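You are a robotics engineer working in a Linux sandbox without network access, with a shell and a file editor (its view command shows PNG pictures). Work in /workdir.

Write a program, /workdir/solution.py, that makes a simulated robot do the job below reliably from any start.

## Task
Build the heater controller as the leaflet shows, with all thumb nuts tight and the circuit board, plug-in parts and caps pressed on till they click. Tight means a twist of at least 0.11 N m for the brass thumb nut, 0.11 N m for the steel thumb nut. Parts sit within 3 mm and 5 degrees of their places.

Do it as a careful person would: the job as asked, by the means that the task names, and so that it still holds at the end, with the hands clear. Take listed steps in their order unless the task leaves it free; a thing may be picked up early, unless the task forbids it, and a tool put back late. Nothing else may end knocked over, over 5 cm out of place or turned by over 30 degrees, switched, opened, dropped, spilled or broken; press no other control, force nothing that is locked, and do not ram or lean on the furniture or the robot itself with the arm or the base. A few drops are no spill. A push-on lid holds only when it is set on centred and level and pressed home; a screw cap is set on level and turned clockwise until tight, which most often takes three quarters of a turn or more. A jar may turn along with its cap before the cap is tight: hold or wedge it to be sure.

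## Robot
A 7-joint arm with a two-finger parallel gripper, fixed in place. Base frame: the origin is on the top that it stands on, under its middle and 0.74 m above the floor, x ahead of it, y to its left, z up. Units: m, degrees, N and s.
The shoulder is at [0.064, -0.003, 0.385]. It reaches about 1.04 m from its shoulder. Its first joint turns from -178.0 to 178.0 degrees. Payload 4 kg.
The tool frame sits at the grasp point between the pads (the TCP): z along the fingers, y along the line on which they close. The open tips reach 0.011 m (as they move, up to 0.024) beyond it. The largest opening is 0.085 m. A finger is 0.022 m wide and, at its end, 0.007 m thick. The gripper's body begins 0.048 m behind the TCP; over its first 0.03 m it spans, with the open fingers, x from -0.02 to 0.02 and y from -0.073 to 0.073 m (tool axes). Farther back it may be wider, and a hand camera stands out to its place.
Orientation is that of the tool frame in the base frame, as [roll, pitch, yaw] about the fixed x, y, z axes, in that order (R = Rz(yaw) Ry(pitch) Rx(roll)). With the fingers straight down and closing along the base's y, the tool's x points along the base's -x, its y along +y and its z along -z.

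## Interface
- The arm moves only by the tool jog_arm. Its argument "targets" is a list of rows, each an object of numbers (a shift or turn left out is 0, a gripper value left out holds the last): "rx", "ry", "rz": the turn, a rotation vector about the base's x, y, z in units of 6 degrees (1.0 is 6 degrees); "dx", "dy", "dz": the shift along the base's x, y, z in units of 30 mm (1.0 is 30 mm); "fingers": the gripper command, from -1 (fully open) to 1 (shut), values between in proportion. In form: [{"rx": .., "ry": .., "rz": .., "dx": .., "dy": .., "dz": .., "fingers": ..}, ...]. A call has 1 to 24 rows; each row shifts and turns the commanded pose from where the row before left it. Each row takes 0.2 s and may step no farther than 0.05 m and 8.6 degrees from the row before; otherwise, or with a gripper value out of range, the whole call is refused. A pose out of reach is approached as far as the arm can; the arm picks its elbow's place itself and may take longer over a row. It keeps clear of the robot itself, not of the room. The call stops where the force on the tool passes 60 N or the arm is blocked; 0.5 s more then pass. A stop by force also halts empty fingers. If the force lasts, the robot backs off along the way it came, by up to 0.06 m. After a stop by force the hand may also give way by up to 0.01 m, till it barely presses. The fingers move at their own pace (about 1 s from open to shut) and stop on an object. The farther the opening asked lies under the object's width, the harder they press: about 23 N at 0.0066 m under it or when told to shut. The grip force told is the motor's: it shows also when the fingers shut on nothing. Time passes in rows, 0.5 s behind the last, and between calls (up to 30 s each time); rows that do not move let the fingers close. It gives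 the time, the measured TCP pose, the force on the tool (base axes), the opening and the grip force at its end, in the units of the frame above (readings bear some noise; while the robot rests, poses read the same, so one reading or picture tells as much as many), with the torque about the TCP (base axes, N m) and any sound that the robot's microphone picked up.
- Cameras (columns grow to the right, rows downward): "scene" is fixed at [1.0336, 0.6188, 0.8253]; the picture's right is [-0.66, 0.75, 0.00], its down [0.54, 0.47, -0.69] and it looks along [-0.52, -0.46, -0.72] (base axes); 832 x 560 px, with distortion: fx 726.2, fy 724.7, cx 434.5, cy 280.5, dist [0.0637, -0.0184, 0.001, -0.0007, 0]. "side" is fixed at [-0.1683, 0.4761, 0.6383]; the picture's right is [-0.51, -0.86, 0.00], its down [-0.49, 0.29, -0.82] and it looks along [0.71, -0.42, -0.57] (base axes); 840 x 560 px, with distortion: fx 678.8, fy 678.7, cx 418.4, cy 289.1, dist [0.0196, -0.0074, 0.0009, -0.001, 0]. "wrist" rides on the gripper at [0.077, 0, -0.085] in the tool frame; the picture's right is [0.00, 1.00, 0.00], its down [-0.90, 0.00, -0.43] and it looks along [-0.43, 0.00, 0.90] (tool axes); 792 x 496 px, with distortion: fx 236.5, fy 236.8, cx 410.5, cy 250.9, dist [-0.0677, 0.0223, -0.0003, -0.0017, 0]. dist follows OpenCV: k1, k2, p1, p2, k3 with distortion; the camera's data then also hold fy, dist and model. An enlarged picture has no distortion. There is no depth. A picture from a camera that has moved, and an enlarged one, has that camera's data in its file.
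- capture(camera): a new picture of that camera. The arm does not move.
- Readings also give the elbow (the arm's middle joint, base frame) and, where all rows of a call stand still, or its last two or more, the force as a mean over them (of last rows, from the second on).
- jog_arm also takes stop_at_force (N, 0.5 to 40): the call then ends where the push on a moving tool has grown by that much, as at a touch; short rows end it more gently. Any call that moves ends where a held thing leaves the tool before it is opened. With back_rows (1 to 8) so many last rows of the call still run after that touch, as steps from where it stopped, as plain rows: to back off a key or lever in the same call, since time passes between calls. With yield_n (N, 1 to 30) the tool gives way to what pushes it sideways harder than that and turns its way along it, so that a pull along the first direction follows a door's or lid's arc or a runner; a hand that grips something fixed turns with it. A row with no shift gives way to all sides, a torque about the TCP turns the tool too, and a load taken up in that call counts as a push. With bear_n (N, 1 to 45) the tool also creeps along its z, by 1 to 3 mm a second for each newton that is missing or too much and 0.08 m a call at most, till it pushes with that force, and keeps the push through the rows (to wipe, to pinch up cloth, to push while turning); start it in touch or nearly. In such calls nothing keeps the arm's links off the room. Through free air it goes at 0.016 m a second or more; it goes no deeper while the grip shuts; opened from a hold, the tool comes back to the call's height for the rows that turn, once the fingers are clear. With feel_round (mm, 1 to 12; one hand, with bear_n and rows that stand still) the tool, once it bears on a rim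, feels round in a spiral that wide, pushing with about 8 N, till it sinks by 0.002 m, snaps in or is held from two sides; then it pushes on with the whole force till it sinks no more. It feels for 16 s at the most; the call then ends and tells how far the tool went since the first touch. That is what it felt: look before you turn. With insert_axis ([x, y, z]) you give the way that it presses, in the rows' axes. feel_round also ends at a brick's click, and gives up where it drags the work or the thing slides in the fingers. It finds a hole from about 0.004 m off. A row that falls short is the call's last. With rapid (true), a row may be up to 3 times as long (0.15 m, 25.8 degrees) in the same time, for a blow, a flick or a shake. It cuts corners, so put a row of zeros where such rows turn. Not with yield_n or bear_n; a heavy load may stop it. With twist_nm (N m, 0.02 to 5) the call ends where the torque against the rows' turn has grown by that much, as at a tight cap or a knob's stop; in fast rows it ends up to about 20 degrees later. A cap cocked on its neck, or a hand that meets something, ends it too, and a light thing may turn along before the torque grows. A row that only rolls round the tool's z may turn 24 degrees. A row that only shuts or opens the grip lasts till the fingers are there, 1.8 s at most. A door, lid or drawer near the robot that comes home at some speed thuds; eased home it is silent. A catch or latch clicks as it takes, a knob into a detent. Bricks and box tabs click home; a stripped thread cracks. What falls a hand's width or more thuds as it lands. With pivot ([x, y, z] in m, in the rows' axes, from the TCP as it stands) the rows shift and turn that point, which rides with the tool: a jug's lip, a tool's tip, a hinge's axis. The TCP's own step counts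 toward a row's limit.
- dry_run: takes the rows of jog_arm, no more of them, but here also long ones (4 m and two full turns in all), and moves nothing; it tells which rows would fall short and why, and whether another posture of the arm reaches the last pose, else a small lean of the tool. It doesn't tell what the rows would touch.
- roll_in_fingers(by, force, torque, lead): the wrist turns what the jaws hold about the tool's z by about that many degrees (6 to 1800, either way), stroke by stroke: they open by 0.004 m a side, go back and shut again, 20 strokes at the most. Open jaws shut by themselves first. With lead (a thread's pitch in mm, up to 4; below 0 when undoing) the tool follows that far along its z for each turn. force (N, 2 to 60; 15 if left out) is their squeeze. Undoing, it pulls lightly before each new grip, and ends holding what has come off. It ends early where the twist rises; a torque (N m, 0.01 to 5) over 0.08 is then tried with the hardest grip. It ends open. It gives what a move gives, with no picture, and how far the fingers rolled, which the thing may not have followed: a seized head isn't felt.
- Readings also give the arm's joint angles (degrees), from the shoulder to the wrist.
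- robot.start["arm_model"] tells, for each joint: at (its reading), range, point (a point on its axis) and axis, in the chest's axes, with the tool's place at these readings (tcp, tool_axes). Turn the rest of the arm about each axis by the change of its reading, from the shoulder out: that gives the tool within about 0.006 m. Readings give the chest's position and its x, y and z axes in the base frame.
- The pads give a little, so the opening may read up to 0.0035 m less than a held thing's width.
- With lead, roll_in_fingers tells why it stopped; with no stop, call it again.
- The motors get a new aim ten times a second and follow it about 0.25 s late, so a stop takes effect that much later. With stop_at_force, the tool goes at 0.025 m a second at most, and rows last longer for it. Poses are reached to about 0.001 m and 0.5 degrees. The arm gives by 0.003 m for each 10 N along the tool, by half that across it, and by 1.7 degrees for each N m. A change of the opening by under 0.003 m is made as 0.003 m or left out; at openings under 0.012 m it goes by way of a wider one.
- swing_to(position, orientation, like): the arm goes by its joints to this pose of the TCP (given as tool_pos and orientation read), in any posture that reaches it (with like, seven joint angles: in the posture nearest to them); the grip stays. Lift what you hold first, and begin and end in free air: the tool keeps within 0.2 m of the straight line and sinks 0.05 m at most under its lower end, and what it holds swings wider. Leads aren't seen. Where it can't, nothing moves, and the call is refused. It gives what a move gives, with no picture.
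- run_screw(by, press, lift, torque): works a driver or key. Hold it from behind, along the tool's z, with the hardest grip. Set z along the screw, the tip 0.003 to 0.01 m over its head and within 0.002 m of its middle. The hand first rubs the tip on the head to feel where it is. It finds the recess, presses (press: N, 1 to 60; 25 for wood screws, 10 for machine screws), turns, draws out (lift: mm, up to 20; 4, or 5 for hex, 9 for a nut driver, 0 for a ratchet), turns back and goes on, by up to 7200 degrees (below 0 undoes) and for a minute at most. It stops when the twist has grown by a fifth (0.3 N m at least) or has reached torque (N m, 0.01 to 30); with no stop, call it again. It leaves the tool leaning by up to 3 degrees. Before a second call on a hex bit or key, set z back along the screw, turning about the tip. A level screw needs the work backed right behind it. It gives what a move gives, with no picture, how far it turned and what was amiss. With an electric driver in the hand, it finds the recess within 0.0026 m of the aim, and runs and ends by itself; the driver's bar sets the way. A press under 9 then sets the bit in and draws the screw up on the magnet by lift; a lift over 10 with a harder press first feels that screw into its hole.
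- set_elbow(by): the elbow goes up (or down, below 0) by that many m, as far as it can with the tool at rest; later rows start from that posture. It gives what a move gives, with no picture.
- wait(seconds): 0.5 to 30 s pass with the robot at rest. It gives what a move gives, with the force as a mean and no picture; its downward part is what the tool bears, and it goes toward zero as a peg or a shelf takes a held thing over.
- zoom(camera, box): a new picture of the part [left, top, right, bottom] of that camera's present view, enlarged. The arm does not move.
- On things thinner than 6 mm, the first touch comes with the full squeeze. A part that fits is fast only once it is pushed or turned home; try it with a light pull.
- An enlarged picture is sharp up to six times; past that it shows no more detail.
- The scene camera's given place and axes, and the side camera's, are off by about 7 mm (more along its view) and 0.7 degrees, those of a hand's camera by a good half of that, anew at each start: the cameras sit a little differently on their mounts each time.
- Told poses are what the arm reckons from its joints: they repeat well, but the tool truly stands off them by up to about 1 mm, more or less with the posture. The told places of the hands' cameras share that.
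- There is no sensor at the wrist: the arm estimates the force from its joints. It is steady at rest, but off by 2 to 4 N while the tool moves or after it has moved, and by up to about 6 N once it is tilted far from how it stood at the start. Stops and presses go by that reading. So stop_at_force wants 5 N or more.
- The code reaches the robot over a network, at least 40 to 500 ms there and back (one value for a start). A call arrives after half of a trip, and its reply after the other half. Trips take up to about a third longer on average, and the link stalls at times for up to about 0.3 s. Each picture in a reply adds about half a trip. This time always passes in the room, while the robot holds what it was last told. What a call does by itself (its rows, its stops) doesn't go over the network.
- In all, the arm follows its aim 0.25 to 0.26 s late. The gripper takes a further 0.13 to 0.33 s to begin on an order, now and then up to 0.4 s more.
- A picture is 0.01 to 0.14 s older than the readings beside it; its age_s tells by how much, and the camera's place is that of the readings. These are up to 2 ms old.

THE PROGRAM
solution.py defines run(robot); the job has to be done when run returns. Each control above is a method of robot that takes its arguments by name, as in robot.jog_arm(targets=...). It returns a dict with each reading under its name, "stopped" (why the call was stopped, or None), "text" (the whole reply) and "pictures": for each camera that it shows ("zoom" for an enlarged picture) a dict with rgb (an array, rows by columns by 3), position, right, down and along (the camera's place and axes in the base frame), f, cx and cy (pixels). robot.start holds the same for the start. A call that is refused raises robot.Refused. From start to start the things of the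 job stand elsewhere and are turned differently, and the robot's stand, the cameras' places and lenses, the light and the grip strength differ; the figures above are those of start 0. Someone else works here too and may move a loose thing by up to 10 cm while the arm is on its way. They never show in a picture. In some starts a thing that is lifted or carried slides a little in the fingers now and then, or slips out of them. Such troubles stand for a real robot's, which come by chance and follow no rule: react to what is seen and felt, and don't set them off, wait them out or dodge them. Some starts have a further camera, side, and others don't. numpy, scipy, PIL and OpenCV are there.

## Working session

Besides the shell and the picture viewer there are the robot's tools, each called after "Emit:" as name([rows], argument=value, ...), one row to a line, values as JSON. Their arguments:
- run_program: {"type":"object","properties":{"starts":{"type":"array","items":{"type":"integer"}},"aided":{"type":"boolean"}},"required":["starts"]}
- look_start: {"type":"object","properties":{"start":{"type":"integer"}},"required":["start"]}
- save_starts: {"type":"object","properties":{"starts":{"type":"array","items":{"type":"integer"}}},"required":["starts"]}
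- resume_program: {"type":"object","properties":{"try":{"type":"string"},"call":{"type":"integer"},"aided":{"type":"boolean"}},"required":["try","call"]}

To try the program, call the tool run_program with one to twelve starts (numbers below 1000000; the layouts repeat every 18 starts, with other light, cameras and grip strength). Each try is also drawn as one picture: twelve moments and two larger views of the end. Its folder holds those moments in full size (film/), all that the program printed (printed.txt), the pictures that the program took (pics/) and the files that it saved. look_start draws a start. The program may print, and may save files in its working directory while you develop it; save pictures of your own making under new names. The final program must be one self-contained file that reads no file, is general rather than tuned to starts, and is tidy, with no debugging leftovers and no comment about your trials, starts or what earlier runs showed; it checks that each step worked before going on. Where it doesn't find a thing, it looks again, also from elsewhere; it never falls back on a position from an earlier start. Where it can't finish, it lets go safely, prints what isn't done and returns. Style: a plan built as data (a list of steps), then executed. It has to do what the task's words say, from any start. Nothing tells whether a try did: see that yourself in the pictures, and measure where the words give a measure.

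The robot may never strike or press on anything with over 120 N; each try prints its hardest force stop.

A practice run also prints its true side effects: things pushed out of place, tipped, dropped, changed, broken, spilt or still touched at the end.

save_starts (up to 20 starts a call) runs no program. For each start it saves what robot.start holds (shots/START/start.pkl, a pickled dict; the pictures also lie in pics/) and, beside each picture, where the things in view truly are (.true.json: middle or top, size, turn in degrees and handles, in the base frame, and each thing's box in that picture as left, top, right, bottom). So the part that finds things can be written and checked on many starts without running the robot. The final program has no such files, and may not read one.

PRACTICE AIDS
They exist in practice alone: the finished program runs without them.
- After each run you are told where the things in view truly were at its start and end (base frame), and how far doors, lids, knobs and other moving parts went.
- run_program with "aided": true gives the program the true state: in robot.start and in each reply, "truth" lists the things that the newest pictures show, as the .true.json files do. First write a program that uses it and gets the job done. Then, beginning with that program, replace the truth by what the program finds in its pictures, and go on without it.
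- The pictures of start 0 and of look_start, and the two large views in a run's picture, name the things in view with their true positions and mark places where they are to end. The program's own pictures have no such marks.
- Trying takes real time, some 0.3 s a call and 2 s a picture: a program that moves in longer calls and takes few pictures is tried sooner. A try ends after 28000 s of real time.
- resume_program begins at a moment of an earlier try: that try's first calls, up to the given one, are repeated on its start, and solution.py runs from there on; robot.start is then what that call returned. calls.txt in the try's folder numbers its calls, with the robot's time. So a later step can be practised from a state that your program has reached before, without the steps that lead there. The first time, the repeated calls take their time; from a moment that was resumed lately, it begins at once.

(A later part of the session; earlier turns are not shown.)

```bash
cd /workdir; cat dev/x_drop.py dev/hook.py dev/lib.py dev/ev.sh dev/sum.sh build.sh /tmp/rate.py; ls runs | tail -30 | tr '\n' ' '
```

```text
# drop experiment: parts are let go of on their way; the program has to recover
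_RNG=[None]; _TODO={}; _PEND=[None]
def _release(f,part):
    h=f.hand; log('@@ DROP',part.name,fmt(inverse(f.place.bench.pose)@h.tool@part.pose)); h.grip(h.width+0.006); h.grip(0)
_lift=Fitter.lift
def lift(self,part):
    if _RNG[0] is None: _RNG[0]=np.random.default_rng(int(abs(self.hand.robot.start['pictures']['scene']['cx'])*1000)+SEED)
    rng=_RNG[0]
    if id(part) not in _TODO:
        _TODO[id(part)]=1
        if rng.random()<RATE(part):
            if rng.random()<0.55:
                self.hand.rise(rng.uniform(0.03,0.09),0.005); _release(self,part)
            else: _PEND[0]=(self,part,rng.uniform(0.03,0.2))
    _lift(self,part)
Fitter.lift=lift
_swing=_Workplace.swing
def swing(self,goal,angles):
    if _PEND[0] and self.held is _PEND[0][1]:
        f,part,far=_PEND[0]; _PEND[0]=None
        s=min(0.85,far/max(apart(goal,self.hand.tool)[0],1e-3)); stop=self.hand.angles+s*(angles-self.hand.angles)
        _swing(self,self.arm.forward(stop)[0],stop); _release(f,part)
    return _swing(self,goal,angles)
_Workplace.swing=swing
_fp=Fitter.fit_part
def fit_part(self,part,step):
    r=_fp(self,part,step)
    if not r:
        self.withdraw(); _PEND[0]=None
    return r or part.kind.is_panel or 'plug' in part.name or 'nut' in part.name or 'cap' in part.name
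Fitter.fit_part=fit_part

# ======== DEV HOOKS
import warnings; warnings.simplefilter('ignore')
import sys, builtins, pickle, time as _time, traceback
_LOG=open('log.txt','w'); _T0=_time.time(); VIEWS=[]
def log(*a): builtins.print(*a,file=_LOG,flush=True)
def fmt(p): return f"[{p[0,3]*1e3:.2f} {p[1,3]*1e3:.2f} {p[2,3]*1e3:.2f} | {' '.join('%.2f'%x for x in Rotation.from_matrix(p[:3,:3]).as_euler('xyz',degrees=True))}]"
def fd(e): return f"[{' '.join('%.2f'%x for x in e[:3]*1e3)} | {' '.join('%.2f'%x for x in np.degrees(e[3:]))}]"
NC=[0]; WP=[None]
STATE=None
class Spy:
    def __init__(s,r):
        s._r=r; s.start=r.start; s.Refused=r.Refused
        if STATE:
            s.start=dict(STATE['start'],**{k:v for k,v in r.start.items() if k!='pictures'}); NC[0]=STATE['call']
            for q in s.start['pictures'].values(): q['rgb']=np.zeros(q['rgb'],np.uint8)
    def __getattr__(s,n):
        def f(**k):
            try: r=getattr(s._r,n)(**k)
            except s._r.Refused as e:
                NC[0]+=1; log(f'#{NC[0]} {n} REFUSED {e} {k}'); raise
            NC[0]+=1
            if n in('zoom','capture'):
                p=dict(list(r['pictures'].values())[0]); p.update(tool=WP[0].hand.tool,width=WP[0].hand.width,mount=WP[0].hand.mount if WP[0] else None,outlook=WP[0].hand.outlooks.get(k['camera']))
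                log(f'#{NC[0]} {n} {k["camera"]}')
                if SAVE:
                    q=dict(p); q['rgb']=None; pickle.dump(q,open(f'v{NC[0]:04d}.pkl','wb'))
                return r
            a={x:y for x,y in k.items() if x not in('targets','position','orientation','like')}
            if 'targets' in k:
                t=k['targets']; a['n']=len(t); a['d']=[round(sum(x.get(c,0) for x in t)*30,2) for c in('dx','dy','dz')]
                if 'fingers' in t[-1]: a['w']=round((1-t[-1]['fingers'])*42.5,1)
            if 'like' in k: a['err']=round(float(np.abs(np.array(k['like'])-r['joint angles']).max()),1)
            T=frame(r['tool_pos'],Rotation.from_euler('xyz',r['orientation'],degrees=True).as_matrix())
            if WP[0] is not None and WP[0].bench.pose is not None: T=inverse(WP[0].bench.pose)@T
            std=('clock','tool_pos','orientation','ft_force','mean force','moment','width','gripper_force','joint angles','elbow','stopped','text','pictures','truth','chest position','chest axes',"joints allow a turn about the tool's z of")
            ex={x:y for x,y in r.items() if x not in std and not x.startswith('stopped')}
            log(f"#{NC[0]} t={r['clock']:.0f}/{_time.time()-_T0:.0f} {n} {a} -> [{' '.join('%.1f'%x for x in T[:3,3]*1e3)}] F={r['ft_force']} w={r['width']*1e3:.1f} g={r['gripper_force']} {(r['stopped'] or '').replace('the force on the tool changed by as much as was asked','TOUCH').split('; the commanded')[0]} {ex or ''}"+(f" M={r['moment']}" if n=='roll_in_fingers' or 'twist_nm' in k else ''))
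            if TEXT: log('   '+r['text'].replace('\n',' ; '))
            return r
        return f
SAVE=True; TEXT=False
_refine=refine
def refine(views,body,sigma,others,miss):
    p0=body.pose; r=_refine(views,body,sigma,others,miss)
    if sys._getframe(1).f_code.co_name not in('best_fit','find_panels','see_held','<listcomp>','check','find_fallen','settle','find_mark'):
        log(f'   fit[{sys._getframe(1).f_code.co_name}] {getattr(body,"name","body")} {r:.2f} moved {fd(difference(body.pose,p0))} at {fmt(body.pose if body.held else inverse(WP[0].bench.pose)@body.pose)}')
    return r
def traced(cls,name,show=None):
    f=getattr(cls,name)
    def g(self,*a,**k):
        t=_time.time(); who=next((x.name for x in a if isinstance(x,Part)),'')
        try: r=f(self,*a,**k)
        except Exception as e: log(f'== {name} {who} RAISED {type(e).__name__} {e}'); raise
        if not (name=='best_grasp' and 'on_end' in (sys._getframe(1).f_code.co_name,sys._getframe(2).f_code.co_name)): log(f'== {name} {who} {_time.time()-t:.0f}s',show(self,r,*a) if show else '')
        return r
    setattr(cls,name,g)
def pp(p): return 'None' if p.pose is None else fmt(p.pose if p.held else inverse(WP[0].bench.pose)@p.pose)
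traced(Workplace,'inspect',lambda s,r,p:f'{r} {p.score:.2f} {pp(p)} lean {lean(p.pose):.0f} or {p.oriented}')
traced(Workplace,'survey',lambda s,r:''.join(f'\n     {p.name} {pp(p)}' for p in s.parts))
traced(Planner,'best_grasp',lambda s,r,*a:f'cost {r[0]:.1f}'+(f' tilt {r[1].tilt:.0f} w {r[1].width*1e3:.1f} open {r[2].opening*1e3:.1f} gcost {r[1].cost:.1f} {fmt(r[1].pose)}' if r[1] else ''))
def save_state(w,tag):
    pickle.dump(dict(chassis=w.chassis.pose,bench=w.bench.pose,mount=w.hand.mount,outlooks=w.hand.outlooks,gains=w.gains,feet=[(f.shape.solids,f.shape.edges,f.pose) for f in w.fixtures[5:]],parts=[(p.pose,p.held,p.seated,p.score) for p in w.parts],start={k:(v if k!='pictures' else {n:dict(q,rgb=q['rgb'].shape) for n,q in v.items()}) for k,v in w.hand.robot.start.items()}),open(f's{NC[0]:04d}.pkl','wb'))
    log('#### STATE',NC[0],tag)
def load_state(w,d):
    w.anchor(d.get('bench',d['chassis'])); w.chassis.pose=d['chassis']; w.hand.mount=d['mount']; w.hand.outlooks=d['outlooks']; w.gains=d['gains']
    for so,ed,p in d['feet']: sh=Shape(3); sh.solids,sh.edges=so,ed; w.fixtures.append(Body(sh,p)); w.feet+=w.fixtures[-1:]*(len(so)==4)
    for p,q in zip(w.parts,d['parts']): p.pose,p.held,p.seated,p.score=q


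def tr_step():
    f=Fitter.fit_part
    def g(self,part,step):
        save_state(self.place,'begin '+part.name); t=_time.time()
        r=f(self,part,step); log('@@ DONE' if r else '@@ FAILED',part.name,pp(part),f'{_time.time()-t:.0f}s'); return r
    Fitter.fit_part=g
    rc=Fitter.recover
    def rr(self,part,*a,**k):
        log('@@ TROUBLE',part.name,sys.exc_info()[1]); return rc(self,part,*a,**k)
    Fitter.recover=rr
tr_step()
_sc=sight_chassis
def sight_chassis(views,ch,reach):
    r=_sc(views,ch,reach)
    if reach>0.03: log(f'== fixed camera {r[0]:.2f}',fd(difference(r[1],ch.pose)))
    return r
traced(Fitter,'drag'); traced(Planner,'way_out',lambda s,r,p:f'{fmt(inverse(WP[0].bench.pose)@r[0])} pull {np.round(r[2]@WP[0].bench.pose[:3,:3]*1e3)}'); traced(Planner,'on_end',lambda s,r,*a:' '.join('%.0f'%c for c,_ in r)); traced(Workplace,'sifted',lambda s,r,v,k,f:' '.join(fmt(inverse(WP[0].bench.pose)@p) for p in r[:3]))
traced(Fitter,'set_down',lambda s,r,p,a:fmt(inverse(WP[0].bench.pose)@a.place)); traced(Fitter,'take'); traced(Fitter,'align',lambda s,r,p,st,rc,a:'seat '+fmt(inverse(WP[0].bench.pose)@a.place)+' tool_z_at_seat %.1f'%((inverse(WP[0].bench.pose)@a.place@s.grasp.pose)[2,3]*1e3)); traced(Fitter,'check',lambda s,r,p,*a:f'{r} {p.score:.2f} '+fmt(inverse(WP[0].chassis.pose)@p.pose)); traced(Fitter,'see_held',lambda s,r,p,*a:f'{p.score:.2f} '+fmt(p.pose))
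def print(*a): log('@@ PRINT',*a)
_Workplace=Workplace
def Workplace(robot,names):
    w=_Workplace(Spy(robot),names); WP[0]=w
    if STATE:
        load_state(w,STATE); w.find_chassis=w.calibrate=w.survey=lambda:None
    return w
_run=run
def run(robot):
    try: _run(robot)
    except Exception: log('@@ CRASH',traceback.format_exc()); builtins.print('CRASH')
    builtins.print('seated',sum(p.seated for p in WP[0].parts),'troubles',sum('@@ TROUBLE' in l for l in open('log.txt')))
import glob, pickle, sys, json, time
for f in sorted(glob.glob('/workdir/src/*.py')): exec(compile(open(f).read(),f,'exec'))
def _truth(s):
    out=[]
    for c in ('scene','side','wrist'):
        try: T=json.load(open(f'/workdir/shots/{s}/pics/000_{c}.true.json'))['things']
        except FileNotFoundError: continue
        for t in T:
            if not any(t['name']==o['name'] and t['centre']==o['centre'] for o in out): out.append(t)
    return out
def matpose(s):
    lid=[t for t in _truth(s) if 'lid' in t['name']][0]; a=round(wrapped(lid['yaw']-180)/45)*45
    return shift(*lid['centre'][:2])@turn('z',a)@shift(-0.76,0.045)
def true_chassis(s): return matpose(s)@shift(0.522,-0.010,0.0177)
def start(s): return pickle.load(open(f'/workdir/shots/{s}/start.pkl','rb'))
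def overlay(view,bodies,others=(),k=1):
    im=cv2.resize(view.rgb[:,:,::-1],None,fx=k,fy=k)
    for b in bodies:
        p,uv,n=view.edges(b,others)
        if not len(p): continue
        d,g=view.nearest_edges(uv,n,3)
        for (a,c),e,gg in zip(uv,d,g): cv2.circle(im,(int(round(k*(a+.5)-.5)),int(round(k*(c+.5)-.5))),1,(0,255,0) if gg and abs(e)<1.2 else (0,0,255),-1)
    return im
import os
def runviews(d,mount=None):
    ps=sorted((f for f in glob.glob(d+'/pics/*.png') if not os.path.basename(f).startswith('000_')),key=lambda f:int(os.path.basename(f).split('_')[0]))
    vs=sorted(glob.glob(d+'/v[0-9]*.pkl')); out={}
    assert len(ps)>=len(vs),(len(ps),len(vs))
    for a,b in zip(ps[len(ps)-len(vs):],vs): out[int(os.path.basename(b)[1:5])]=(a,b)
    return out
def loadview(ab,mount=None):
    p=pickle.load(open(ab[1],'rb')); p['rgb']=cv2.imread(ab[0])[:,:,::-1]; w=min(p['width'] or 0,OPEN)
    if p.get('outlook') is not None: return View(p).placed(p['outlook'],p['tool'],w)
    return View(p).on_hand(p['mount'] if mount is None else mount,w)
SURV={0:'runs/006_start0',**{s:f'runs/007_start{s}' for s in (1,2,3,4,7,8,9,10,11,13,14,15)}}
def survey(s):
    ch,m=pickle.load(open(SURV[s]+'/cal.pkl','rb')); return ch,m,[loadview(x,m) for x in list(runviews(SURV[s]).values())[6:14]]
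class Fake:
    def __init__(s,st):
        s.start=dict(st); s.start['pictures']={n:dict(q,rgb=np.zeros(q['rgb'],np.uint8)) for n,q in st['pictures'].items()}
def world(run,call):
    d=pickle.load(open(f'/workdir/runs/{run}/s{call:04d}.pkl','rb')); w=Workplace(Fake(d['start']),[s.part for s in PLAN])
    w.anchor(d.get('bench',d['chassis'])); w.chassis.pose=d['chassis']; w.hand.mount=d['mount']; w.hand.outlooks=d['outlooks']; w.gains=d['gains']
    for so,ed,p in d['feet']: sh=Shape(3); sh.solids,sh.edges=so,ed; w.fixtures.append(Body(sh,p)); w.feet+=w.fixtures[-1:]*(len(so)==4)
    for p,q in zip(w.parts,d['parts']): p.pose,p.held,p.seated,p.score=q[:4]
    return w
def fmt(p): return f"[{p[0,3]*1e3:.1f} {p[1,3]*1e3:.1f} {p[2,3]*1e3:.1f} | {' '.join('%.1f'%x for x in Rotation.from_matrix(p[:3,:3]).as_euler('xyz',degrees=True))}]"
def unfmt(s):
    a=[float(x) for x in s.strip('[]').replace('|',' ').split()]; return frame(np.array(a[:3])*MM,Rotation.from_euler('xyz',a[3:],degrees=True).as_matrix())
import warnings; warnings.simplefilter('ignore')
#!/bin/bash
# ev.sh RUN FROM TO : events only
awk -v a=$2 -v b=$3 '/^#[0-9]/{n=substr($1,2)+0} n>=a&&n<=b&&/^(==|@@)/&&!/PRINT/{k=$0; if(k!=last) print n, $0; last=k}' runs/$1/log.txt | grep -v -E "best_grasp.*cost inf" | sed -E 's/([0-9]\.[0-9])[0-9]+([] ])/\1\2/g; s/ (silver|black|vent) panel//; s/== //' | cut -c1-${4:-150}
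#!/bin/bash
# sum.sh RUNNO : troubles and failures of each start of a run
for d in runs/$1_*; do echo "-- $d: $(grep -c '@@ DONE' $d/log.txt) done, $(grep -o '^#[0-9]* t=[0-9/]*' $d/log.txt | tail -1)"; awk '/^#[0-9]/{n=$1} /@@ (TROUBLE|FAILED|CRASH)/{print "  " n, substr($0,4,150)} /^(Traceback|[A-Za-z]*Error)/{print "  " substr($0,1,200)}' $d/log.txt; done
#!/bin/sh
# usage: build.sh [dev script]   (no argument = final file)
cd /workdir
if [ -z "$1" ]; then cat src/*.py > solution.py; else cat src/*.py dev/hook.py "$@" > solution.py; fi
python3 -m py_compile solution.py
SEED=1
RATE=lambda p: 0.5 if p.kind.is_panel else 0.3 if not p.kind.is_small else 0.15
017_start14 017_start16 017_start17 017_start7 017_start8 017_start9 018_start0 018_start1 018_start10 018_start12 018_start16 018_start9 020_start18 020_start20 020_start21 020_start22 020_start23 020_start24 020_start29 020_start33 021_start0 021_start1 021_start2 021_start3 021_start4 021_start5 021_start6 021_start7 021_start8 021_start9 
```

```bash
cd /workdir; cat src/30_vision.py src/35_finder.py
```

```text
# ------------------------------------------------------------------------------------------ seeing

@dataclass(eq=False)
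class Body:
    """A shape at a place: in the base frame, or in the tool's frame while it is held."""
    shape: Shape
    pose: np.ndarray
    held: bool = False

    def placed(self, view):
        return view.tool @ self.pose if self.held else self.pose

    @property
    def corners(self):
        return apply(self.pose, self.shape.corners)

    @property
    def middle(self):
        return apply(self.pose, self.shape.middle)

    def clashes(self, others):
        """Whether much of this body lies inside the others."""
        return np.mean(gaps(apply(self.pose, self.shape.core), others) < 0) > 0.25


def gaps(points, bodies):
    """Each point's distance from the nearest of the bodies; below zero inside."""
    return np.min([body.shape.distance(apply(inverse(body.pose), points)) for body in bodies], axis=0)


class View:
    """A picture without distortion, with its camera and the hand's state when it was taken."""
    WAYS = 8

    def __init__(self, picture):
        axes = np.column_stack([picture["right"], picture["down"], picture["along"]])
        self.camera = frame(picture["position"], Rotation.from_matrix(axes).as_matrix())
        self.f, self.centre = float(picture["f"]), np.array([picture["cx"], picture["cy"]])
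        self.rgb = np.ascontiguousarray(picture["rgb"])
        if picture.get("dist") is not None:
            lens = np.array([[self.f, 0, picture["cx"]], [0, picture.get("fy", self.f), picture["cy"]], [0, 0, 1]])
            ideal = np.array([[self.f, 0, picture["cx"]], [0, self.f, picture["cy"]], [0, 0, 1]])
            self.rgb = cv2.undistort(self.rgb, lens, np.array(picture["dist"], float), None, ideal)
        self.size = np.array(self.rgb.shape[1::-1])
        self.image = cv2.GaussianBlur(np.sqrt(self.rgb.astype(np.float32) + 8) * 22, (0, 0), 0.9)
        self.tool = self.hand = None
        self._evidence = {}

    def placed(self, camera, tool, opening):
        """Sets where the camera really was, and where and how wide open the hand was."""
        self.camera, self.tool, self.hand = camera, tool, Body(hand_shape(opening), IDENTITY, held=True)
        return self

    def on_hand(self, mount, opening):
        tool = self.camera @ inverse(MOUNT)
        return self.placed(tool @ mount, tool, opening)

    @property
    def eye(self):
        return self.camera[:3, 3]

    def project(self, points):
        local = (points - self.eye) @ self.camera[:3, :3]
        return self.f * local[..., :2] / np.maximum(local[..., 2:], 1e-3) + self.centre

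    def inside(self, pixels, border=4):
        return np.all((pixels > border) & (pixels < self.size - 1 - border), axis=-1)

    def ray(self, pixels):
        flat = (np.asarray(pixels, float) - self.centre) / self.f
        return np.concatenate([flat, np.ones_like(flat[..., :1])], axis=-1) @ self.camera[:3, :3].T

    def at_height(self, pixels, height):
        ray = self.ray(pixels)
        return self.eye + ray * (height - self.eye[2]) / np.minimum(ray[..., 2:], -1e-3)

    def scale(self, point):
        """Pixels to the metre at that point."""
        return self.f / max((point - self.eye) @ self.camera[:3, 2], 0.02)

    def sample(self, image, pixels):
        pixels = pixels.astype(np.float32)
        return cv2.remap(image, pixels[..., 0], pixels[..., 1], cv2.INTER_LINEAR, borderMode=cv2.BORDER_REPLICATE)

    def unhidden(self, points, others):
        clear = np.ones(len(points), bool)
        if len(points):
            sight = np.linspace(points.mean(0), self.eye, 12)
            width = np.abs(points - sight[0]).max() * 1.7 + np.linalg.norm(sight[1] - sight[0]) / 2
            for other, grown in others:
                back = inverse(other.placed(self))
                if (np.abs(apply(back, sight) - other.shape.middle) < other.shape.half + width).all(1).any():
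                    clear &= ~other.shape.hides(apply(back, points), apply(back, self.eye), grown)
        return clear

    def edges(self, body, others=(), stride=1):
        """A body's visible edge points, their pixels and their normals in the picture."""
        pose = body.placed(self)
        points, directions, facing = body.shape.outline(apply(inverse(pose), self.eye))
        points, directions = apply(pose, points[facing][::stride]), directions[facing][::stride] @ pose[:3, :3].T
        pixels = self.project(points)
        tangents = self.project(points + MM * directions) - pixels
        keep = self.inside(pixels) & (np.linalg.norm(tangents, axis=1) > 0.25 * MM * self.scale(pose[:3, 3]))
        if not self.hand or body.shape is not self.hand.shape:
            screens = [(body, -0.3 * MM)] + [(other, -0.1 * MM) for other in others if other is not body]
            screens += [(self.hand, (0.25 if body.held else 1.2) * MM)] if self.hand else []
            keep[keep] = self.unhidden(points[keep], screens)
        return points[keep], pixels[keep], unit(tangents[keep])[:, ::-1] * (-1, 1)

    def nearest_edges(self, pixels, normals, reach):
        """How far along each normal the picture has an edge, and whether it has one."""
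        offsets = np.arange(-reach - 2, reach + 3, dtype=float)
        lines = pixels[:, None] + offsets[:, None] * normals[:, None]
        sideways = 1.5 * normals[:, None, ::-1] * (-1, 1)
        left, middle, right = (self.sample(self.image, lines + k * sideways) for k in (-1, 0, 1))
        profile = (left + middle + right) / 3
        strength = np.linalg.norm(profile[:, 2:] - profile[:, :-2], axis=2) / 2
        askew = np.linalg.norm(right - left, axis=2)[:, 2:-2] / 3
        before, here, after = strength[:, :-2], strength[:, 1:-1], strength[:, 2:]
        peak = (here > before) & (here >= after) & (here > 2.2) & (here > 1.3 * askew)
        offsets = offsets[2:-2] + 0.5 * (before - after) / np.where(peak, before - 2 * here + after, -1e3)
        merit = np.where(peak, np.sqrt(here) * np.exp(-2 * (offsets / reach) ** 2), 0)
        best = np.arange(len(pixels)), merit.argmax(1)
        return offsets[best], merit[best] > 0

    def evidence(self, slack):
        """For each way that an edge may run, how well one shows within slack pixels of each pixel."""
        if slack not in self._evidence:
            dx, dy = (cv2.Sobel(self.image, cv2.CV_32F, *order, scale=1 / 8) for order in ((1, 0), (0, 1)))
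            xx, yy, xy = (dx * dx).sum(2), (dy * dy).sum(2), (dx * dy).sum(2)
            disc = cv2.getStructuringElement(cv2.MORPH_ELLIPSE, (2 * (slack // 2) + 1,) * 2)
            maps = []
            for angle in np.arange(self.WAYS) * np.pi / self.WAYS:
                c, s = float(np.cos(angle)), float(np.sin(angle))
                across = np.maximum(c * c * xx + 2 * c * s * xy + s * s * yy, 0)
                strength = np.sqrt(across) - 1.7 * np.sqrt(np.maximum(xx + yy - across, 0))
                level = cv2.dilate(np.clip((strength - 1.2) / 4, 0, 1), disc)
                maps.append(cv2.GaussianBlur(level, (0, 0), max(0.5, slack / 3)))
            self._evidence[slack] = np.uint8(255 * np.array(maps) * np.pad(np.ones(self.size[::-1] - 2), 1))
        return self._evidence[slack]


def spread(sideways, upward, tilt, twist):
    """How far a pose may be off (mm, mm, degrees, degrees), as a sigma for each of its six ways."""
    return np.r_[np.array([sideways, sideways, upward]) * MM, np.radians([tilt, tilt, twist])]


def search(views, shape, poses, shifts, slack, others=(), held=False, points=110):
    """Tries each pose at each shift. Gives (score, pose) with each pose's best shift, the best first."""
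    results = []
    for pose in poses:
        total, count = np.zeros(len(shifts)), 0
        for view in views:
            body = Body(shape, pose, held)
            places, _, normals = view.edges(body, others, stride=max(1, len(shape.edges) // (2 * points)))
            local = np.float32((places - view.eye) @ view.camera[:3, :3]).T[:, None]
            steps = np.float32((shifts @ view.tool[:3, :3].T if held else shifts) @ view.camera[:3, :3]).T[:, :, None]
            x, y, depth = local + steps
            u, v = (np.clip(np.int32(view.f * each / depth + float(centre + 0.5)), 0, size - 1)
                    for each, centre, size in zip((x, y), view.centre, view.size))
            ways = np.round(np.arctan2(normals[:, 1], normals[:, 0]) * View.WAYS / np.pi).astype(int) % View.WAYS
            maps = view.evidence(int(np.clip(2 * round(slack * view.scale(body.placed(view)[:3, 3]) / 2), 2, 12)))
            total += maps.take((ways * view.size[1] + v) * view.size[0] + u).sum(1) / 255
            count += len(places)
        results.append((total.max() / (count + 12 * len(views)), shift(*shifts[total.argmax()]) @ pose))
    return sorted(results, key=lambda result: -result[0])


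def grid(radius, step, heights=(0.0,)):
    line = np.arange(-round(radius / step), round(radius / step) + 1) * step
    return lattice(line, line, heights)


def edge_equations(view, body, others, reach):
    """Each seen edge point's miss in pixels, and its gradient against a shift of the point."""
    points, pixels, normals = view.edges(body, others)
    if not len(points):
        return points, points, np.zeros(0), 0
    offsets, found = view.nearest_edges(pixels, normals, reach)
    local = (points - view.eye) @ view.camera[:3, :3]
    slope = np.column_stack([normals, -np.sum(normals * local[:, :2], 1) / local[:, 2]]) * view.f / local[:, 2:]
    return points[found], (slope @ view.camera[:3, :3].T)[found], offsets[found], len(points)


def lever(points, gradients, pose, outer):
    """Gradients against a nudge of pose, whose outer frame stands at outer."""
    return np.hstack([gradients @ outer[:3, :3], np.cross(points - (outer @ pose)[:3, 3], gradients) @ outer[:3, :3]])


def solve(rows, misses, drift, sigma, width):
    """A robust least-squares step that also pulls back towards the first guess."""
    step, prior = np.zeros(len(sigma)), 1.5 ** 2 / sigma ** 2
    for _ in range(5):
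        weights = 1 / (1 + ((misses - rows @ step) / width) ** 2)
        step = np.linalg.solve(rows.T @ (rows * weights[:, None]) + np.diag(prior),
                               rows.T @ (weights * misses) - prior * drift)
    return step


def match(views, body, others=()):
    """The share of a body's visible edge points that have an edge under them, and how many are visible."""
    hits = total = 0
    for view in views:
        _, _, misses, count = edge_equations(view, body, others, 3)
        allowed = np.clip(0.3 * MM * view.scale(body.placed(view)[:3, 3]), 1.0, 2.5)
        hits, total = hits + np.sum(np.abs(misses) < allowed), total + count
    return hits / (total + 8), total


def fit(views, body, sigma, others=(), reaches=(10, 8, 6, 4, 3, 3), anchor=None):
    """Moves the body's pose onto the edges in the pictures and tells how well it matches."""
    anchor = body.pose if anchor is None else anchor
    for reach in reaches:
        rows, misses = [], []
        for view in views:
            points, gradients, miss, _ = edge_equations(view, body, others, reach)
            rows.append(lever(points, gradients, body.pose, view.tool if body.held else np.eye(4)))
            misses.append(miss)
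        step = solve(np.vstack(rows), np.concatenate(misses), difference(body.pose, anchor), sigma, reach / 4)
        body.pose = nudged(body.pose, step)
    return match(views, body, others)[0]


def sight_chassis(views, chassis, reach):
    """Where the chassis shows to cameras whose places are not yet well known: (score, pose)."""
    turned = [chassis.pose @ turn("z", more) for more in np.arange(-2.5, 3)]
    seen = Body(chassis.shape, search(views, chassis.shape, turned, grid(reach, 0.0015), 0.002, points=200)[0][1])
    fit(views, seen, spread(3, 3, 1, 1))
    return fit(views, seen, spread(10, 10, 1, 1), reaches=(4, 3, 3)), seen.pose


def calibrate(views, finger_views, chassis, seen):
    """Finds how the hand camera really sits, from the chassis as each view has seen it and from the pads."""
    anchor = chassis.pose

    def disagreement(step):
        correction, pose = nudged(MOUNT, step[:6]) @ inverse(MOUNT), nudged(anchor, step[6:])
        misses = [difference(view.tool @ correction @ inverse(view.tool) @ each, pose) / spread(0.3, 0.6, 0.3, 0.1)
                  for view, each in zip(views, seen)]
        return np.concatenate(misses + [step / np.r_[spread(4, 4, 0.5, 0.5), spread(20, 2, 0.15, 5)]])

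    step = least_squares(disagreement, np.zeros(12), x_scale=1e-3, loss="soft_l1").x
    mount, chassis.pose = nudged(MOUNT, step[:6]), nudged(anchor, step[6:])
    sigma = np.r_[spread(4, 4, 0.5, 0.5), spread(20, 2, 0.03, 5), np.tile(spread(0.04, 0.04, 0.01, 0.01), len(views))]
    slips = np.zeros((len(views), 6))
    for round_, reach in enumerate((8, 8, 6, 6, 6, 4, 3, 3)):
        if round_ == 3:
            depths = np.arange(-6, 6, 0.25) * MM
            depth = max(depths, key=lambda z: match(finger_views, Body(finger_views[0].hand.shape, shift(z=z), True))[0])
            mount, chassis.pose = shift(z=-depth) @ mount, shift(z=depth) @ chassis.pose
        rows, misses = [], []
        for index, view in enumerate(views + finger_views):
            on_chassis = index < len(views)
            view.camera = (nudged(view.tool, slips[index]) if on_chassis else view.tool) @ mount
            points, gradients, miss, _ = edge_equations(view, chassis if on_chassis else view.hand, (), reach)
            row = np.zeros((len(miss), len(sigma)))
            row[:, :6] = -lever(points, gradients, mount, view.tool)
            if on_chassis:
                row[:, 6:12] = lever(points, gradients, chassis.pose, np.eye(4))
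                row[:, 12 + 6 * index:18 + 6 * index] = -lever(points, gradients, view.tool, np.eye(4))
            rows.append(row)
            misses.append(miss)
        drift = np.r_[difference(mount, MOUNT), difference(chassis.pose, anchor), slips.ravel()]
        step = solve(np.vstack(rows), np.concatenate(misses), drift, sigma, reach / 4)
        mount, chassis.pose = nudged(mount, step[:6]), nudged(chassis.pose, step[6:12])
        slips += step[12:].reshape(-1, 6)
    for view in views + finger_views:
        view.camera = view.tool @ mount
    return mount


def find_chassis(view):
    """Looks for a grey plate on the yellowish mat, then tests the chassis' edges there: (score, pose)."""
    cell, height, shape = 5 * MM, (MAT_THICKNESS - MAT_TOP) * MM, chassis_shape()
    xs, ys = np.meshgrid(np.arange(-0.5, 1.0, cell), np.arange(-1.0, 1.0, cell))
    pixels = view.project(np.dstack([xs, ys, np.full_like(xs, height)]))
    logs = np.log(view.sample(view.rgb, pixels).astype(np.float32) + 10)
    yellowness = np.clip((logs[..., 0] + logs[..., 1]) / 2 - logs[..., 2], -0.2, 0.45)
    x, y = np.meshgrid(*[np.arange(-30, 31) * cell] * 2)
    yaws, responses = np.arange(0, 180, 5), []
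    for c, s in zip(np.cos(np.radians(yaws)), np.sin(np.radians(yaws))):
        outside = np.maximum(np.abs(c * x + s * y) - 0.095, np.abs(c * y - s * x) - 0.065)
        plate, ring = outside < 0, (outside > 0) & (outside < 0.03)
        responses.append(cv2.filter2D(yellowness, -1, ring / ring.sum() - plate / plate.sum()))
    responses = np.array(responses) * (view.inside(pixels, 30) & (np.hypot(xs, ys) < 0.8))
    poses = []
    for _ in range(5):
        k, row, column = np.unravel_index(responses.argmax(), responses.shape)
        responses[:, max(row - 16, 0):row + 16, max(column - 16, 0):column + 16] = 0
        poses += [shift(xs[row, column], ys[row, column], height) @ turn("z", yaws[k] + flip + more)
                  for flip in (0, 180) for more in (-10, -5, 0, 5, 10)]
    results = [(0.0, poses[0])]
    for _, pose in search([view], shape, poses, grid(0.018, 0.003), 0.004, points=200)[:6]:
        body = Body(shape, pose)
        fit([view], body, spread(10, 8, 0.7, 4), reaches=(5, 4, 3, 3))
        score, count = match([view], body)
        results.append((score * min(1.0, count / 400), body.pose))
    return max(results, key=lambda result: result[0])


# -------------------------------------------------------------------------------- finding the parts

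def in_colour(rgb, name):
    colour = COLOURS[name]
    hue, saturation, value = np.moveaxis(cv2.cvtColor(np.float32(rgb), cv2.COLOR_RGB2HSV), -1, 0)
    hue = (hue + 30) % 360 - 30
    return np.all([(low <= each) & (each <= high) for each, low, high in
                   zip((hue, saturation, value), colour[::2], colour[1::2])], axis=0)


def white_balance(views, chassis):
    """The gains that give the mat its usual colour."""
    points = apply(chassis, lattice(np.arange(-340, 350, 10), np.arange(75, 190, 10), [MAT_TOP]) * MM)
    pixels = [view.project(points) for view in views]
    colours = [view.sample(view.rgb, each[None])[0][view.inside(each)] for view, each in zip(views, pixels)]
    return MAT_COLOUR / np.median(np.vstack(colours), axis=0)


class TopView:
    """Pictures laid flat at some height (mm) over the mat, to pick out the spots where a part may lie."""
    CELL, CORNER = 1.5 * MM, np.array([-0.45, -0.33])

    def __init__(self, views, bench, gains, height):
        self.views, self.bench, self.height = views, bench, (MAT_TOP + height) * MM
        axes = (np.arange(low, (high + 5) * MM, self.CELL) for low, high in zip(self.CORNER, TABLE_HIGH))
        xs, ys = np.meshgrid(*axes)
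        self.points = apply(bench, np.dstack([xs, ys, np.full_like(xs, self.height)]))
        self.images, self.free = [], []
        for view in views:
            pixels = view.project(self.points)
            blurred = cv2.GaussianBlur(view.rgb, (0, 0), max(0.5, 0.4 * self.CELL * view.f / view.eye[2]))
            self.images.append(np.float32(view.sample(blurred, pixels) * gains))
            self.free.append(np.uint8(view.inside(pixels)))
            self._cover(view, self.free[-1], view.hand)

    def _cover(self, view, free, body, floor=-np.inf):
        eye = apply(inverse(self.bench), view.eye)
        for corners in apply(inverse(self.bench) @ body.placed(view), body.shape.corners).reshape(-1, 8, 3):
            if corners[:, 2].min() < eye[2] and corners[:, 2].max() > floor:
                flat = eye + (corners - eye) * (eye[2] - self.height) / np.maximum(eye[2] - corners[:, 2:], 0.02)
                hull = cv2.convexHull(np.int32(np.round((flat[:, :2] - self.CORNER) / self.CELL)))
                cv2.fillConvexPoly(free, hull, 0)
                cv2.polylines(free, [hull], True, 0, 2)

    def cover(self, body, all_of_it=True):
        """Leaves out what this body hides: all of it, or just those of its solids that reach this view's height."""
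        for view, free in zip(self.views, self.free):
            self._cover(view, free, body, -np.inf if all_of_it else self.height - 2 * MM)

    def spots(self, kind, count):
        """The likeliest places of a part of this kind."""
        radius = round(kind.patch * MM / self.CELL)
        disc = np.float32(cv2.getStructuringElement(cv2.MORPH_ELLIPSE, (2 * radius + 1,) * 2))
        total, seen = 0.0, 0.5
        for image, free in zip(self.images, self.free):
            mask = in_colour(image, kind.colour)
            if kind.colour == "gold":
                mask &= in_colour(image, "brass") | (image.max(2) > 1.2)
            response = cv2.filter2D(np.float32(mask & free), -1, disc / disc.sum())
            if kind.colour == "steel":
                response = np.minimum(2 * response, 1) * self.roundness(image, free, radius + 2)
            total, seen = total + response * free, seen + free
        response, spots = cv2.GaussianBlur(np.float32(total / seen), (0, 0), radius / 3), []
        while len(spots) < count and response.max() > 0.06:
            row, column = np.unravel_index(response.argmax(), response.shape)
            spots.append(self.points[row, column])
            cv2.circle(response, (int(column), int(row)), 2 * radius + 2, 0, -1)
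        return spots

    @staticmethod
    def roundness(image, free, radius):
        """How much the edges round each cell run all ways, as they do round a small thing."""
        grey = np.log(image.mean(2) + 0.05)
        dx, dy = cv2.Sobel(grey, -1, 1, 0), cv2.Sobel(grey, -1, 0, 1)
        weight = cv2.erode(free, np.ones((3, 3))) / (dx * dx + dy * dy + 0.1)
        xx, yy, xy = (cv2.blur(each * weight, (2 * radius + 1,) * 2) for each in (dx * dx, dy * dy, dx * dy))
        return 2 * (xx + yy - np.hypot(xx - yy, 2 * xy))


def distinct(rotations, symmetry, degrees):
    """The rotations without those that give a part of this symmetry nearly the same look as an earlier one."""
    kept, limit = [], np.cos(np.radians(degrees))
    for rotation in rotations:
        if kept:
            x, _, z = np.einsum("nij,ij->jn", np.array(kept)[:, :3, :3], rotation[:3, :3])
            if np.any((z > limit) & ((symmetry == 0) | ((np.abs(x) if symmetry == 2 else x) > limit))):
                continue
        kept.append(rotation)
    return kept


@cache
def tumbled(kind):
    """The ways in which a part that has fallen may be turned."""
    if kind.is_small:
        anyhow = [frame(rotation=each) for each in Rotation.random(2500, 0).as_matrix()]
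        return distinct(anyhow, kind.symmetry, 20 if kind.symmetry else 14)
    rolls = (0, 25, 50, 70, 90, 110, 130, 155) if kind.is_panel else (-26, -13, 0, 13, 26)
    yaws = np.arange(0, 180 if kind.is_panel or kind.symmetry == 2 else 360, 5)
    return [turn("z", yaw) @ turn("y", pitch) @ turn("x", roll)
            for yaw, pitch, roll in itertools.product(yaws, (-24, -11, 0, 11, 24), rolls)]


def standing_at(kind, rotation, spot, level, eye):
    """The part's pose in this rotation on that level, with its middle in line with the eye and the spot."""
    height = level + kind.shape.middle @ rotation[2, :3] - kind.shape.lowest(rotation[2, :3])
    return shift(*eye + (spot - eye) * (eye[2] - height) / (eye[2] - spot[2])) @ rotation @ shift(*-kind.shape.middle)


def colour_share(views, body, colour, gains, others=()):
    """How much of what shows of the body's first solid has this colour."""
    coloured, shown = 0.0, 1e-6
    for view in views:
        points = apply(body.placed(view), body.shape.core)
        pixels = view.project(points)
        clear = view.inside(pixels) & view.unhidden(points, [(other, 0) for other in (*others, view.hand)])
        area = cv2.contourArea(cv2.convexHull(np.float32(pixels)))
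        coloured += area * np.sum(clear & in_colour(view.sample(view.rgb, pixels[None]) * gains, colour)[0])
        shown += area * clear.sum()
    return coloured / shown


def best_fit(views, kind, poses, reach, others, tries):
    """Shifts each pose by up to reach onto the edges and fits the likeliest ones: (score, pose)."""
    slack = max(reach / 6, 0.1 * kind.shape.radius if kind.is_small else 0.003)
    results = [(0.0, poses[0])]
    for _, pose in search(views, kind.shape, poses, grid(reach, slack * 0.7), slack, others, points=70)[:tries]:
        body = Body(kind.shape, pose)
        results.append((refine(views, body, spread(3, 3, 8, 8), others, 2 * slack), body.pose))
    return max(results, key=lambda result: result[0])


def refine(views, body, sigma, others, miss):
    """Fits a body that may be off by miss."""
    first = np.clip(miss * max(view.scale(body.placed(view)[:3, 3]) for view in views), 4, 24)
    return fit(views, body, sigma, others, np.round(np.geomspace(first, 3, 7)).astype(int))


def recognise(views, kind, spot, levels, others, thorough=True):
    """Finds how a part of this kind lies near the spot, on one of these levels: (score, pose)."""
    eye = min((view.eye for view in views), key=lambda eye: np.linalg.norm(eye[:2] - spot[:2]))
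    step, reach = np.clip(0.17 / kind.shape.radius, 3, 15), 0.006 + 0.3 * kind.shape.radius
    rests = distinct([turn("z", yaw) @ turn(*rest) for rest in kind.rests for yaw in np.arange(0, 360, step)],
                     kind.symmetry, step / 2)
    poses = [standing_at(kind, rotation, spot, level, eye) for level in levels for rotation in rests]
    score, pose = best_fit(views, kind, poses, reach, others, 5)
    if thorough and score < (0.75 if kind.is_small else 0.6):
        middle = apply(pose, kind.shape.middle)
        for level in {min(levels), max(levels)}:
            poses = [standing_at(kind, rotation, middle, level, eye) for rotation in tumbled(kind)]
            other = best_fit(views, kind, poses, 0.006 if kind.is_small else reach, others, 10)
            score, pose = max((score, pose), other, key=lambda result: result[0])
    return score, pose


def find_panels(views, kind, chassis, others):
    """Scans the mat for panels of this kind's length that stand in their feet: (score, pose), the best first."""
    stood, found, results = kind.shape.joined(feet_shape(kind.shape)), [], []
    for x, y, yaw in itertools.product(np.arange(-300, 301, 60), np.arange(-160, 161, 54), (0, 90)):
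        pose = chassis @ shift(x * MM, y * MM, MAT_TOP * MM) @ turn("z", yaw)
        near = sorted(views, key=lambda view: np.linalg.norm(view.eye - pose[:3, 3]))[:3]
        found += search(near, stood, [pose], grid(0.03, 0.0025) @ chassis[:3, :3].T, 0.003, points=90)
    for _, pose in sorted(found, key=lambda result: -result[0])[:14]:
        along = lattice(np.arange(-70, 70, 2), (-2, -1, 0, 1, 2), [0]) * MM @ pose[:3, :3].T
        leaning = [pose @ turn("x", angle) for angle in (-2, 0, 2)]
        body = Body(stood, search(views, stood, leaning, along, 0.001, others)[0][1])
        if all(apart(body.pose, other)[0] > 0.01 for _, other in results):
            results.append((refine(views, body, spread(3, 0.5, 2, 2), others, 0.001), body.pose))
    return sorted(results, key=lambda result: -result[0])


def find_fallen(views, kind, spot, reach, others):
    """Scans the first view for a panel that lies anyhow within reach of the spot: (score, pose), the best first."""
    eye, border, found, results = views[0].eye, border_shape(kind.shape), [], []
    for height in (0.005, 0.03, 0.055):
        poses = [standing_at(kind, rotation, spot, spot[2] + height, eye) for rotation in tumbled(kind)]
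        for _, pose in search(views[:1], border, poses, grid(reach, 0.004), 0.005)[:150]:
            along = np.linspace(-0.018, 0.018, 13)[:, None, None] * unit(eye - apply(pose, border.middle))
            found += search(views, border, [pose], (along + grid(0.004, 0.002)).reshape(-1, 3), 0.003)
    for _, pose in sorted(found, key=lambda result: -result[0])[:30]:
        body = Body(kind.shape, pose)
        refine(views, body, spread(3, 3, 8, 8), [], 0.006)
        if all(np.linalg.norm(body.middle - apply(other, border.middle)) > 0.003 for _, other in results):
            settle(views, body, others)
            score, count = match(views, Body(border.joined(kind.shape), body.pose), others)
            results.append((score * min(1.0, 2.5 * count / len(views) / len(kind.shape.edges)), body.pose))
    return sorted(results, key=lambda result: -result[0])


def settle(views, body, others):
    """Fits a panel, which may lean either way and whose close pairs of edges are easily mistaken for each other."""
    corners, across = body.corners, body.pose[:3, 1]
    foot = frame(corners[np.argsort(corners[:, 2])[:4]].mean(0))
    foot = foot @ turn("z", np.degrees(np.arctan2(-across[0], across[1])))
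    leaning = [foot @ turn("x", angle) @ inverse(foot) @ body.pose for angle in np.arange(-6, 6.1, 0.5)]
    shifts = lattice(np.arange(-3, 3.1, 0.5), np.arange(-3, 3.1, 0.5), np.arange(-2, 2.1, 1)) * MM
    body.pose = search(views, body.shape, leaning, shifts, 0.0005, others)[0][1]
    return refine(views, body, spread(1, 0.6, 1, 1), others, 0.001)


def find_mark(views, kind, pose, others):
    """Which way round a panel in this pose is, by its mark: (score, pose)."""
    (shape, place), screens = kind.mark, [Body(kind.shape, pose), *others]
    scores = [refine(views, Body(shape, pose @ flip @ place), spread(1, 1, 1, 1), screens, 0.002) for flip in FLIPS]
    return max(scores), pose @ FLIPS[int(np.argmax(scores))]
```

```bash
cd /workdir; dev/sum.sh 021 | cut -c1-110 | awk '{k=$0; sub(/#[0-9]+ /,"",k); if(k!=last) print; last=k}' | head -120
```

```text
-- runs/021_start0: 13 done, #1650 t=4053/4861
  #269 TROUBLE circuit board the circuit board has slipped out
  #422 TROUBLE blue plug the blue plug has slipped out
  #477 TROUBLE yellow plug the yellow plug has slipped out
  #646 TROUBLE silver panel the silver panel has slipped out
  #715 TROUBLE silver panel the silver panel was not gripped
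  #794 TROUBLE silver panel there is no clear way for the arm
  #902 FAILED silver panel [-161.87 11.81 -1.31 | 75.65 -2.42 13.45] 2084s
  #998 TROUBLE vent panel the vent panel has slipped out
  #1084 TROUBLE vent panel the vent panel does not sit right
  #1184 FAILED vent panel [-88.62 6.70 3.44 | 0.31 -0.79 -91.87] 123s
  #1224 TROUBLE lid the lid does not sit right
  #1322 TROUBLE steel nut the steel nut does not sit right
  #1337 TROUBLE steel nut the steel nut is stuck
  #1458 FAILED steel nut [-88.63 -52.57 60.66 | -1.32 3.09 -2.30] 275s
  #1475 TROUBLE green cap the green cap has slipped out
  #1508 TROUBLE green cap the green cap does not sit right
  #1557 FAILED green cap [-8.84 37.79 57.88 | -0.70 1.47 -32.21] 102s
  #1593 TROUBLE orange cap the orange cap does not sit right
  #1648 FAILED orange cap [-52.51 39.11 59.34 | -1.55 -0.16 -92.16] 96s
-- runs/021_start1: 18 done, #1223 t=3246/3637
  #241 TROUBLE circuit board the circuit board has slipped out
  #634 TROUBLE silver panel the silver panel has slipped out
  #716 TROUBLE silver panel the silver panel was not gripped
  #853 TROUBLE vent panel the vent panel has slipped out
  #1130 TROUBLE green cap the green cap has slipped out
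-- runs/021_start2: 18 done, #1216 t=3114/4230
  #261 TROUBLE circuit board the circuit board has slipped out
  #314 TROUBLE red plug the red plug is no longer where it was
  #627 TROUBLE silver panel the silver panel has slipped out
  #848 TROUBLE vent panel the vent panel has slipped out
  #1138 TROUBLE green cap the green cap has slipped out
-- runs/021_start3: 14 done, #2148 t=4769/5454
  #227 TROUBLE circuit board the circuit board has slipped out
  #627 TROUBLE silver panel the silver panel has slipped out
  #700 TROUBLE silver panel there is no clear way for the arm
  #873 FAILED silver panel [-111.42 -13.17 26.56 | 102.22 16.54 171.97] 1996s
  #939 TROUBLE vent panel the vent panel has slipped out
  #1074 TROUBLE vent panel the vent panel does not go in
  #1173 TROUBLE vent panel the arm can't reach its goal
  #1338 FAILED vent panel [-2.13 -0.01 57.47 | -179.85 -1.51 -0.10] 1008s
  #1398 TROUBLE steel nut the arm was stopped on its way (the force on the tool passed its limit at 60 N (the 
  #1404 TROUBLE steel nut the arm was stopped on its way (the arm was blocked (hand on something outside); the
  #1420 TROUBLE steel nut the arm was stopped on its way (the force on the tool passed its limit at 60 N (the 
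  #1438 TROUBLE steel nut there is no clear way for the arm
  #1457 TROUBLE steel nut the arm was stopped on its way (the force on the tool passed its limit at 72 N (the 
  #1460 TROUBLE steel nut the arm was stopped on its way (the force on the tool passed its limit at 60 N (the 
  #1466 TROUBLE steel nut the arm was stopped on its way (the arm was blocked (hand on something outside); the
  #1481 TROUBLE steel nut the arm was stopped on its way (the force on the tool passed its limit at 60 N (the 
  #1482 FAILED steel nut [-258.21 -167.85 -6.48 | 2.28 -2.23 3.36] 82s
  #1654 TROUBLE orange cap the orange cap was not found
  #2146 FAILED orange cap None 351s
-- runs/021_start4: 18 done, #1295 t=3537/4408
  #293 TROUBLE circuit board the circuit board has slipped out
  #340 TROUBLE red plug the red plug is no longer where it was
  #707 TROUBLE silver panel the silver panel has slipped out
  #933 TROUBLE vent panel the vent panel has slipped out
  #1217 TROUBLE green cap the green cap has slipped out
-- runs/021_start5: 18 done, #1320 t=3964/4596
  #195 TROUBLE brass nut the brass nut has slipped out
  #274 TROUBLE circuit board the circuit board has slipped out
  #540 TROUBLE yellow plug the yellow plug has slipped out
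  #694 TROUBLE silver panel the silver panel has slipped out
  #957 TROUBLE vent panel the vent panel has slipped out
  #1232 TROUBLE green cap the green cap has slipped out
-- runs/021_start6: 18 done, #1193 t=3058/4131
  #246 TROUBLE circuit board the circuit board has slipped out
  #631 TROUBLE silver panel the silver panel has slipped out
  #856 TROUBLE vent panel the vent panel has slipped out
  #1125 TROUBLE green cap the green cap has slipped out
-- runs/021_start7: 16 done, #2527 t=5251/5566
  #257 TROUBLE circuit board the circuit board has slipped out
  #622 TROUBLE silver panel the silver panel has slipped out
  #698 TROUBLE silver panel the silver panel was not gripped
  #741 TROUBLE silver panel the silver panel is no longer where it was
  #772 TROUBLE silver panel the silver panel was not gripped
  #895 TROUBLE silver panel the silver panel is no longer where it was
  #923 TROUBLE silver panel the silver panel was not gripped
  #924 FAILED silver panel [-121.90 -124.91 -7.13 | -11.64 -0.52 0.09] 1786s
  #984 TROUBLE vent panel the vent panel has slipped out
  #1128 TROUBLE vent panel the vent panel does not go in
  #2232 FAILED vent panel [-337.76 -40.83 81.32 | 81.87 -89.69 99.11] 1431s
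  #2258 TROUBLE lid the chassis has been moved
  #2447 TROUBLE green cap the green cap has slipped out
-- runs/021_start8: 16 done, #2205 t=5044/5494
  #175 TROUBLE brass nut the arm was stopped on its way (the held thing left the tool; the commanded pose is n
  #231 TROUBLE circuit board the circuit board has slipped out
  #634 TROUBLE silver panel the silver panel has slipped out
  #703 TROUBLE silver panel there is no clear way for the arm
  #869 FAILED silver panel [-76.22 29.53 38.60 | 124.57 -7.72 0.12] 1959s
  #931 TROUBLE vent panel the vent panel has slipped out
  #1045 TROUBLE vent panel the vent panel does not go in
  #1908 FAILED vent panel [-252.98 12.14 -6.73 | 3.84 0.50 0.24] 1121s
  #2117 TROUBLE green cap the green cap has slipped out
-- runs/021_start9: 17 done, #1362 t=3515/3936
  #304 TROUBLE circuit board the circuit board has slipped out
  #696 TROUBLE silver panel the silver panel has slipped out
  #776 TROUBLE silver panel the silver panel was not gripped
  #794 TROUBLE silver panel the silver panel is no longer where it was
  #817 TROUBLE silver panel the silver panel was not gripped
  #950 FAILED silver panel [-285.94 -37.47 76.73 | 88.27 85.91 -91.88] 1458s
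  #1007 TROUBLE vent panel the vent panel has slipped out
  #1280 TROUBLE green cap the green cap has slipped out
```

```bash
cd /workdir; for s in 0:730:815 3:640:715 8:650:715; do IFS=: read a b c <<< "$s"; echo "--- $a"; dev/ev.sh 021_start$a $b $c 170 | grep -v see_held | head -24; grep "#### STATE" runs/021_start$a/log.txt | grep -E "silver|vent" ; done
```

```text
--- 0
733 sifted  0s 
733 sifted  0s [-3.5 -58.0 18.2 | 14.6 -20.2 177.2] [1.6 -42.6 83.8 | 162.7 -11.1 -1.1] [16.9 -9.9 30.7 | 83.3 20.5 -3.0]
738 inspect 16s False 0.2 [-3.9 -62.7 11.9 | 14.9 -21.1 178.6] lean 26 or False
743 inspect 11s False 0.2 [2.6 -50.2 73.4 | 169.3 -9.0 -2.0] lean 166 or False
748 inspect 13s False 0.3 [14.3 -9.5 25.0 | 82.4 12.2 -2.4] lean 83 or False
765 sifted  0s 
765 sifted  0s [344.3 122.3 36.5 | 77.6 -0.2 90.1]
771 inspect 13s False 0.1 [353.5 123.8 49.0 | 89.7 11.1 89.9] lean 90 or False
771 sifted  0s 
771 sifted  0s [-163.2 11.6 -1.1 | 76.4 -2.3 12.9] [-163.5 12.8 4.0 | 82.7 -2.8 13.1]
780 inspect 13s True 0.6 [-163.3 11.3 -1.1 | 75.3 -2.6 13.0] lean 75 or False
785 on_end 17s 130 130 130 130 132 132 132 132
785 best_grasp 20s cost 227.3 tilt 90 w 49.5 open 61.5 gcost 1.0 [49.4 14.1 24.7 | 90.0 0.0 -5.0]
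792 take 7s 
794 set_down RAISED NoWay there is no clear way for the arm
794 @@ TROUBLE there is no clear way for the arm
802 set_down 6s [-163.2 11.4 -1.2 | 75.5 -2.3 13.0]
812 inspect 9s True 0.6 [-162.5 12.1 -0.9 | 75.3 -2.6 13.1] lean 75 or False
#### STATE 633 begin silver panel
#### STATE 982 begin vent panel
#### STATE 1034 begin vent panel
--- 3
642 sifted  0s 
642 sifted  0s [10.4 -63.5 2.8 | 90.0 -1.9 179.2] [10.7 63.4 25.8 | 145.6 -1.3 -1.1] [-0.2 62.6 -1.2 | 22.8 -2.1 -0.6]
650 inspect 20s False 0.7 [11.2 -64.7 0.3 | 90.0 -0.0 179.9] lean 90 or False
655 inspect 16s False 0.3 [12.3 64.2 9.0 | 129.5 7.5 -1.5] lean 129 or False
660 inspect 13s False 0.3 [0.3 63.2 -2.0 | 19.0 -2.6 -0.4] lean 19 or False
677 sifted  0s 
677 sifted  0s [-101.5 28.1 35.8 | 125.0 -8.6 1.9]
685 inspect 18s True 0.7 [-101.5 28.5 35.5 | 124.9 -8.3 2.1] lean 125 or False
690 on_end 118s 130 130 130 130 131 131 131 131
690 best_grasp 169s cost 243.4 tilt 90 w 49.5 open 61.5 gcost 0.0 [-23.8 18.7 24.7 | 90.0 0.0 0.0]
698 take 10s 
700 set_down RAISED NoWay there is no clear way for the arm
700 @@ TROUBLE there is no clear way for the arm
708 set_down 8s [-101.1 28.6 35.4 | 125.1 -8.4 2.1]
#### STATE 604 begin silver panel
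#### STATE 923 begin vent panel
#### STATE 980 begin vent panel
--- 8
657 inspect 28s False 0.7 [-10.4 -14.6 0.6 | 91.9 -0.2 0.1] lean 92 or True
662 inspect 15s False 0.3 [2.3 63.1 0.6 | 18.4 -5.1 0.0] lean 19 or False
679 sifted  0s 
679 sifted  0s [-100.2 30.6 35.7 | 125.8 -9.7 -0.4]
687 inspect 19s True 0.8 [-99.8 30.7 35.5 | 125.6 -8.8 -0.8] lean 125 or False
692 on_end 108s 130 130 130 130 131 131 131 131
692 best_grasp 136s cost 245.6 tilt 90 w 49.5 open 61.5 gcost 0.0 [-23.8 18.7 24.7 | 90.0 0.0 0.0]
701 take 12s 
703 set_down RAISED NoWay there is no clear way for the arm
703 @@ TROUBLE there is no clear way for the arm
705 set_down RAISED Trouble the arm was stopped on its way (the held thing left the tool; the commanded pose is now the measured one)
705 on_end 94s 130 130 130 130 131 131 131 131
705 set_down RAISED NoWay there is no clear way for the arm
705 @@ TROUBLE there is no clear way for the arm
715 inspect 19s True 0.5 [-97.5 30.0 35.7 | 123.7 -5.3 0.0] lean 124 or False
#### STATE 611 begin silver panel
#### STATE 915 begin vent panel
#### STATE 966 begin vent panel
```

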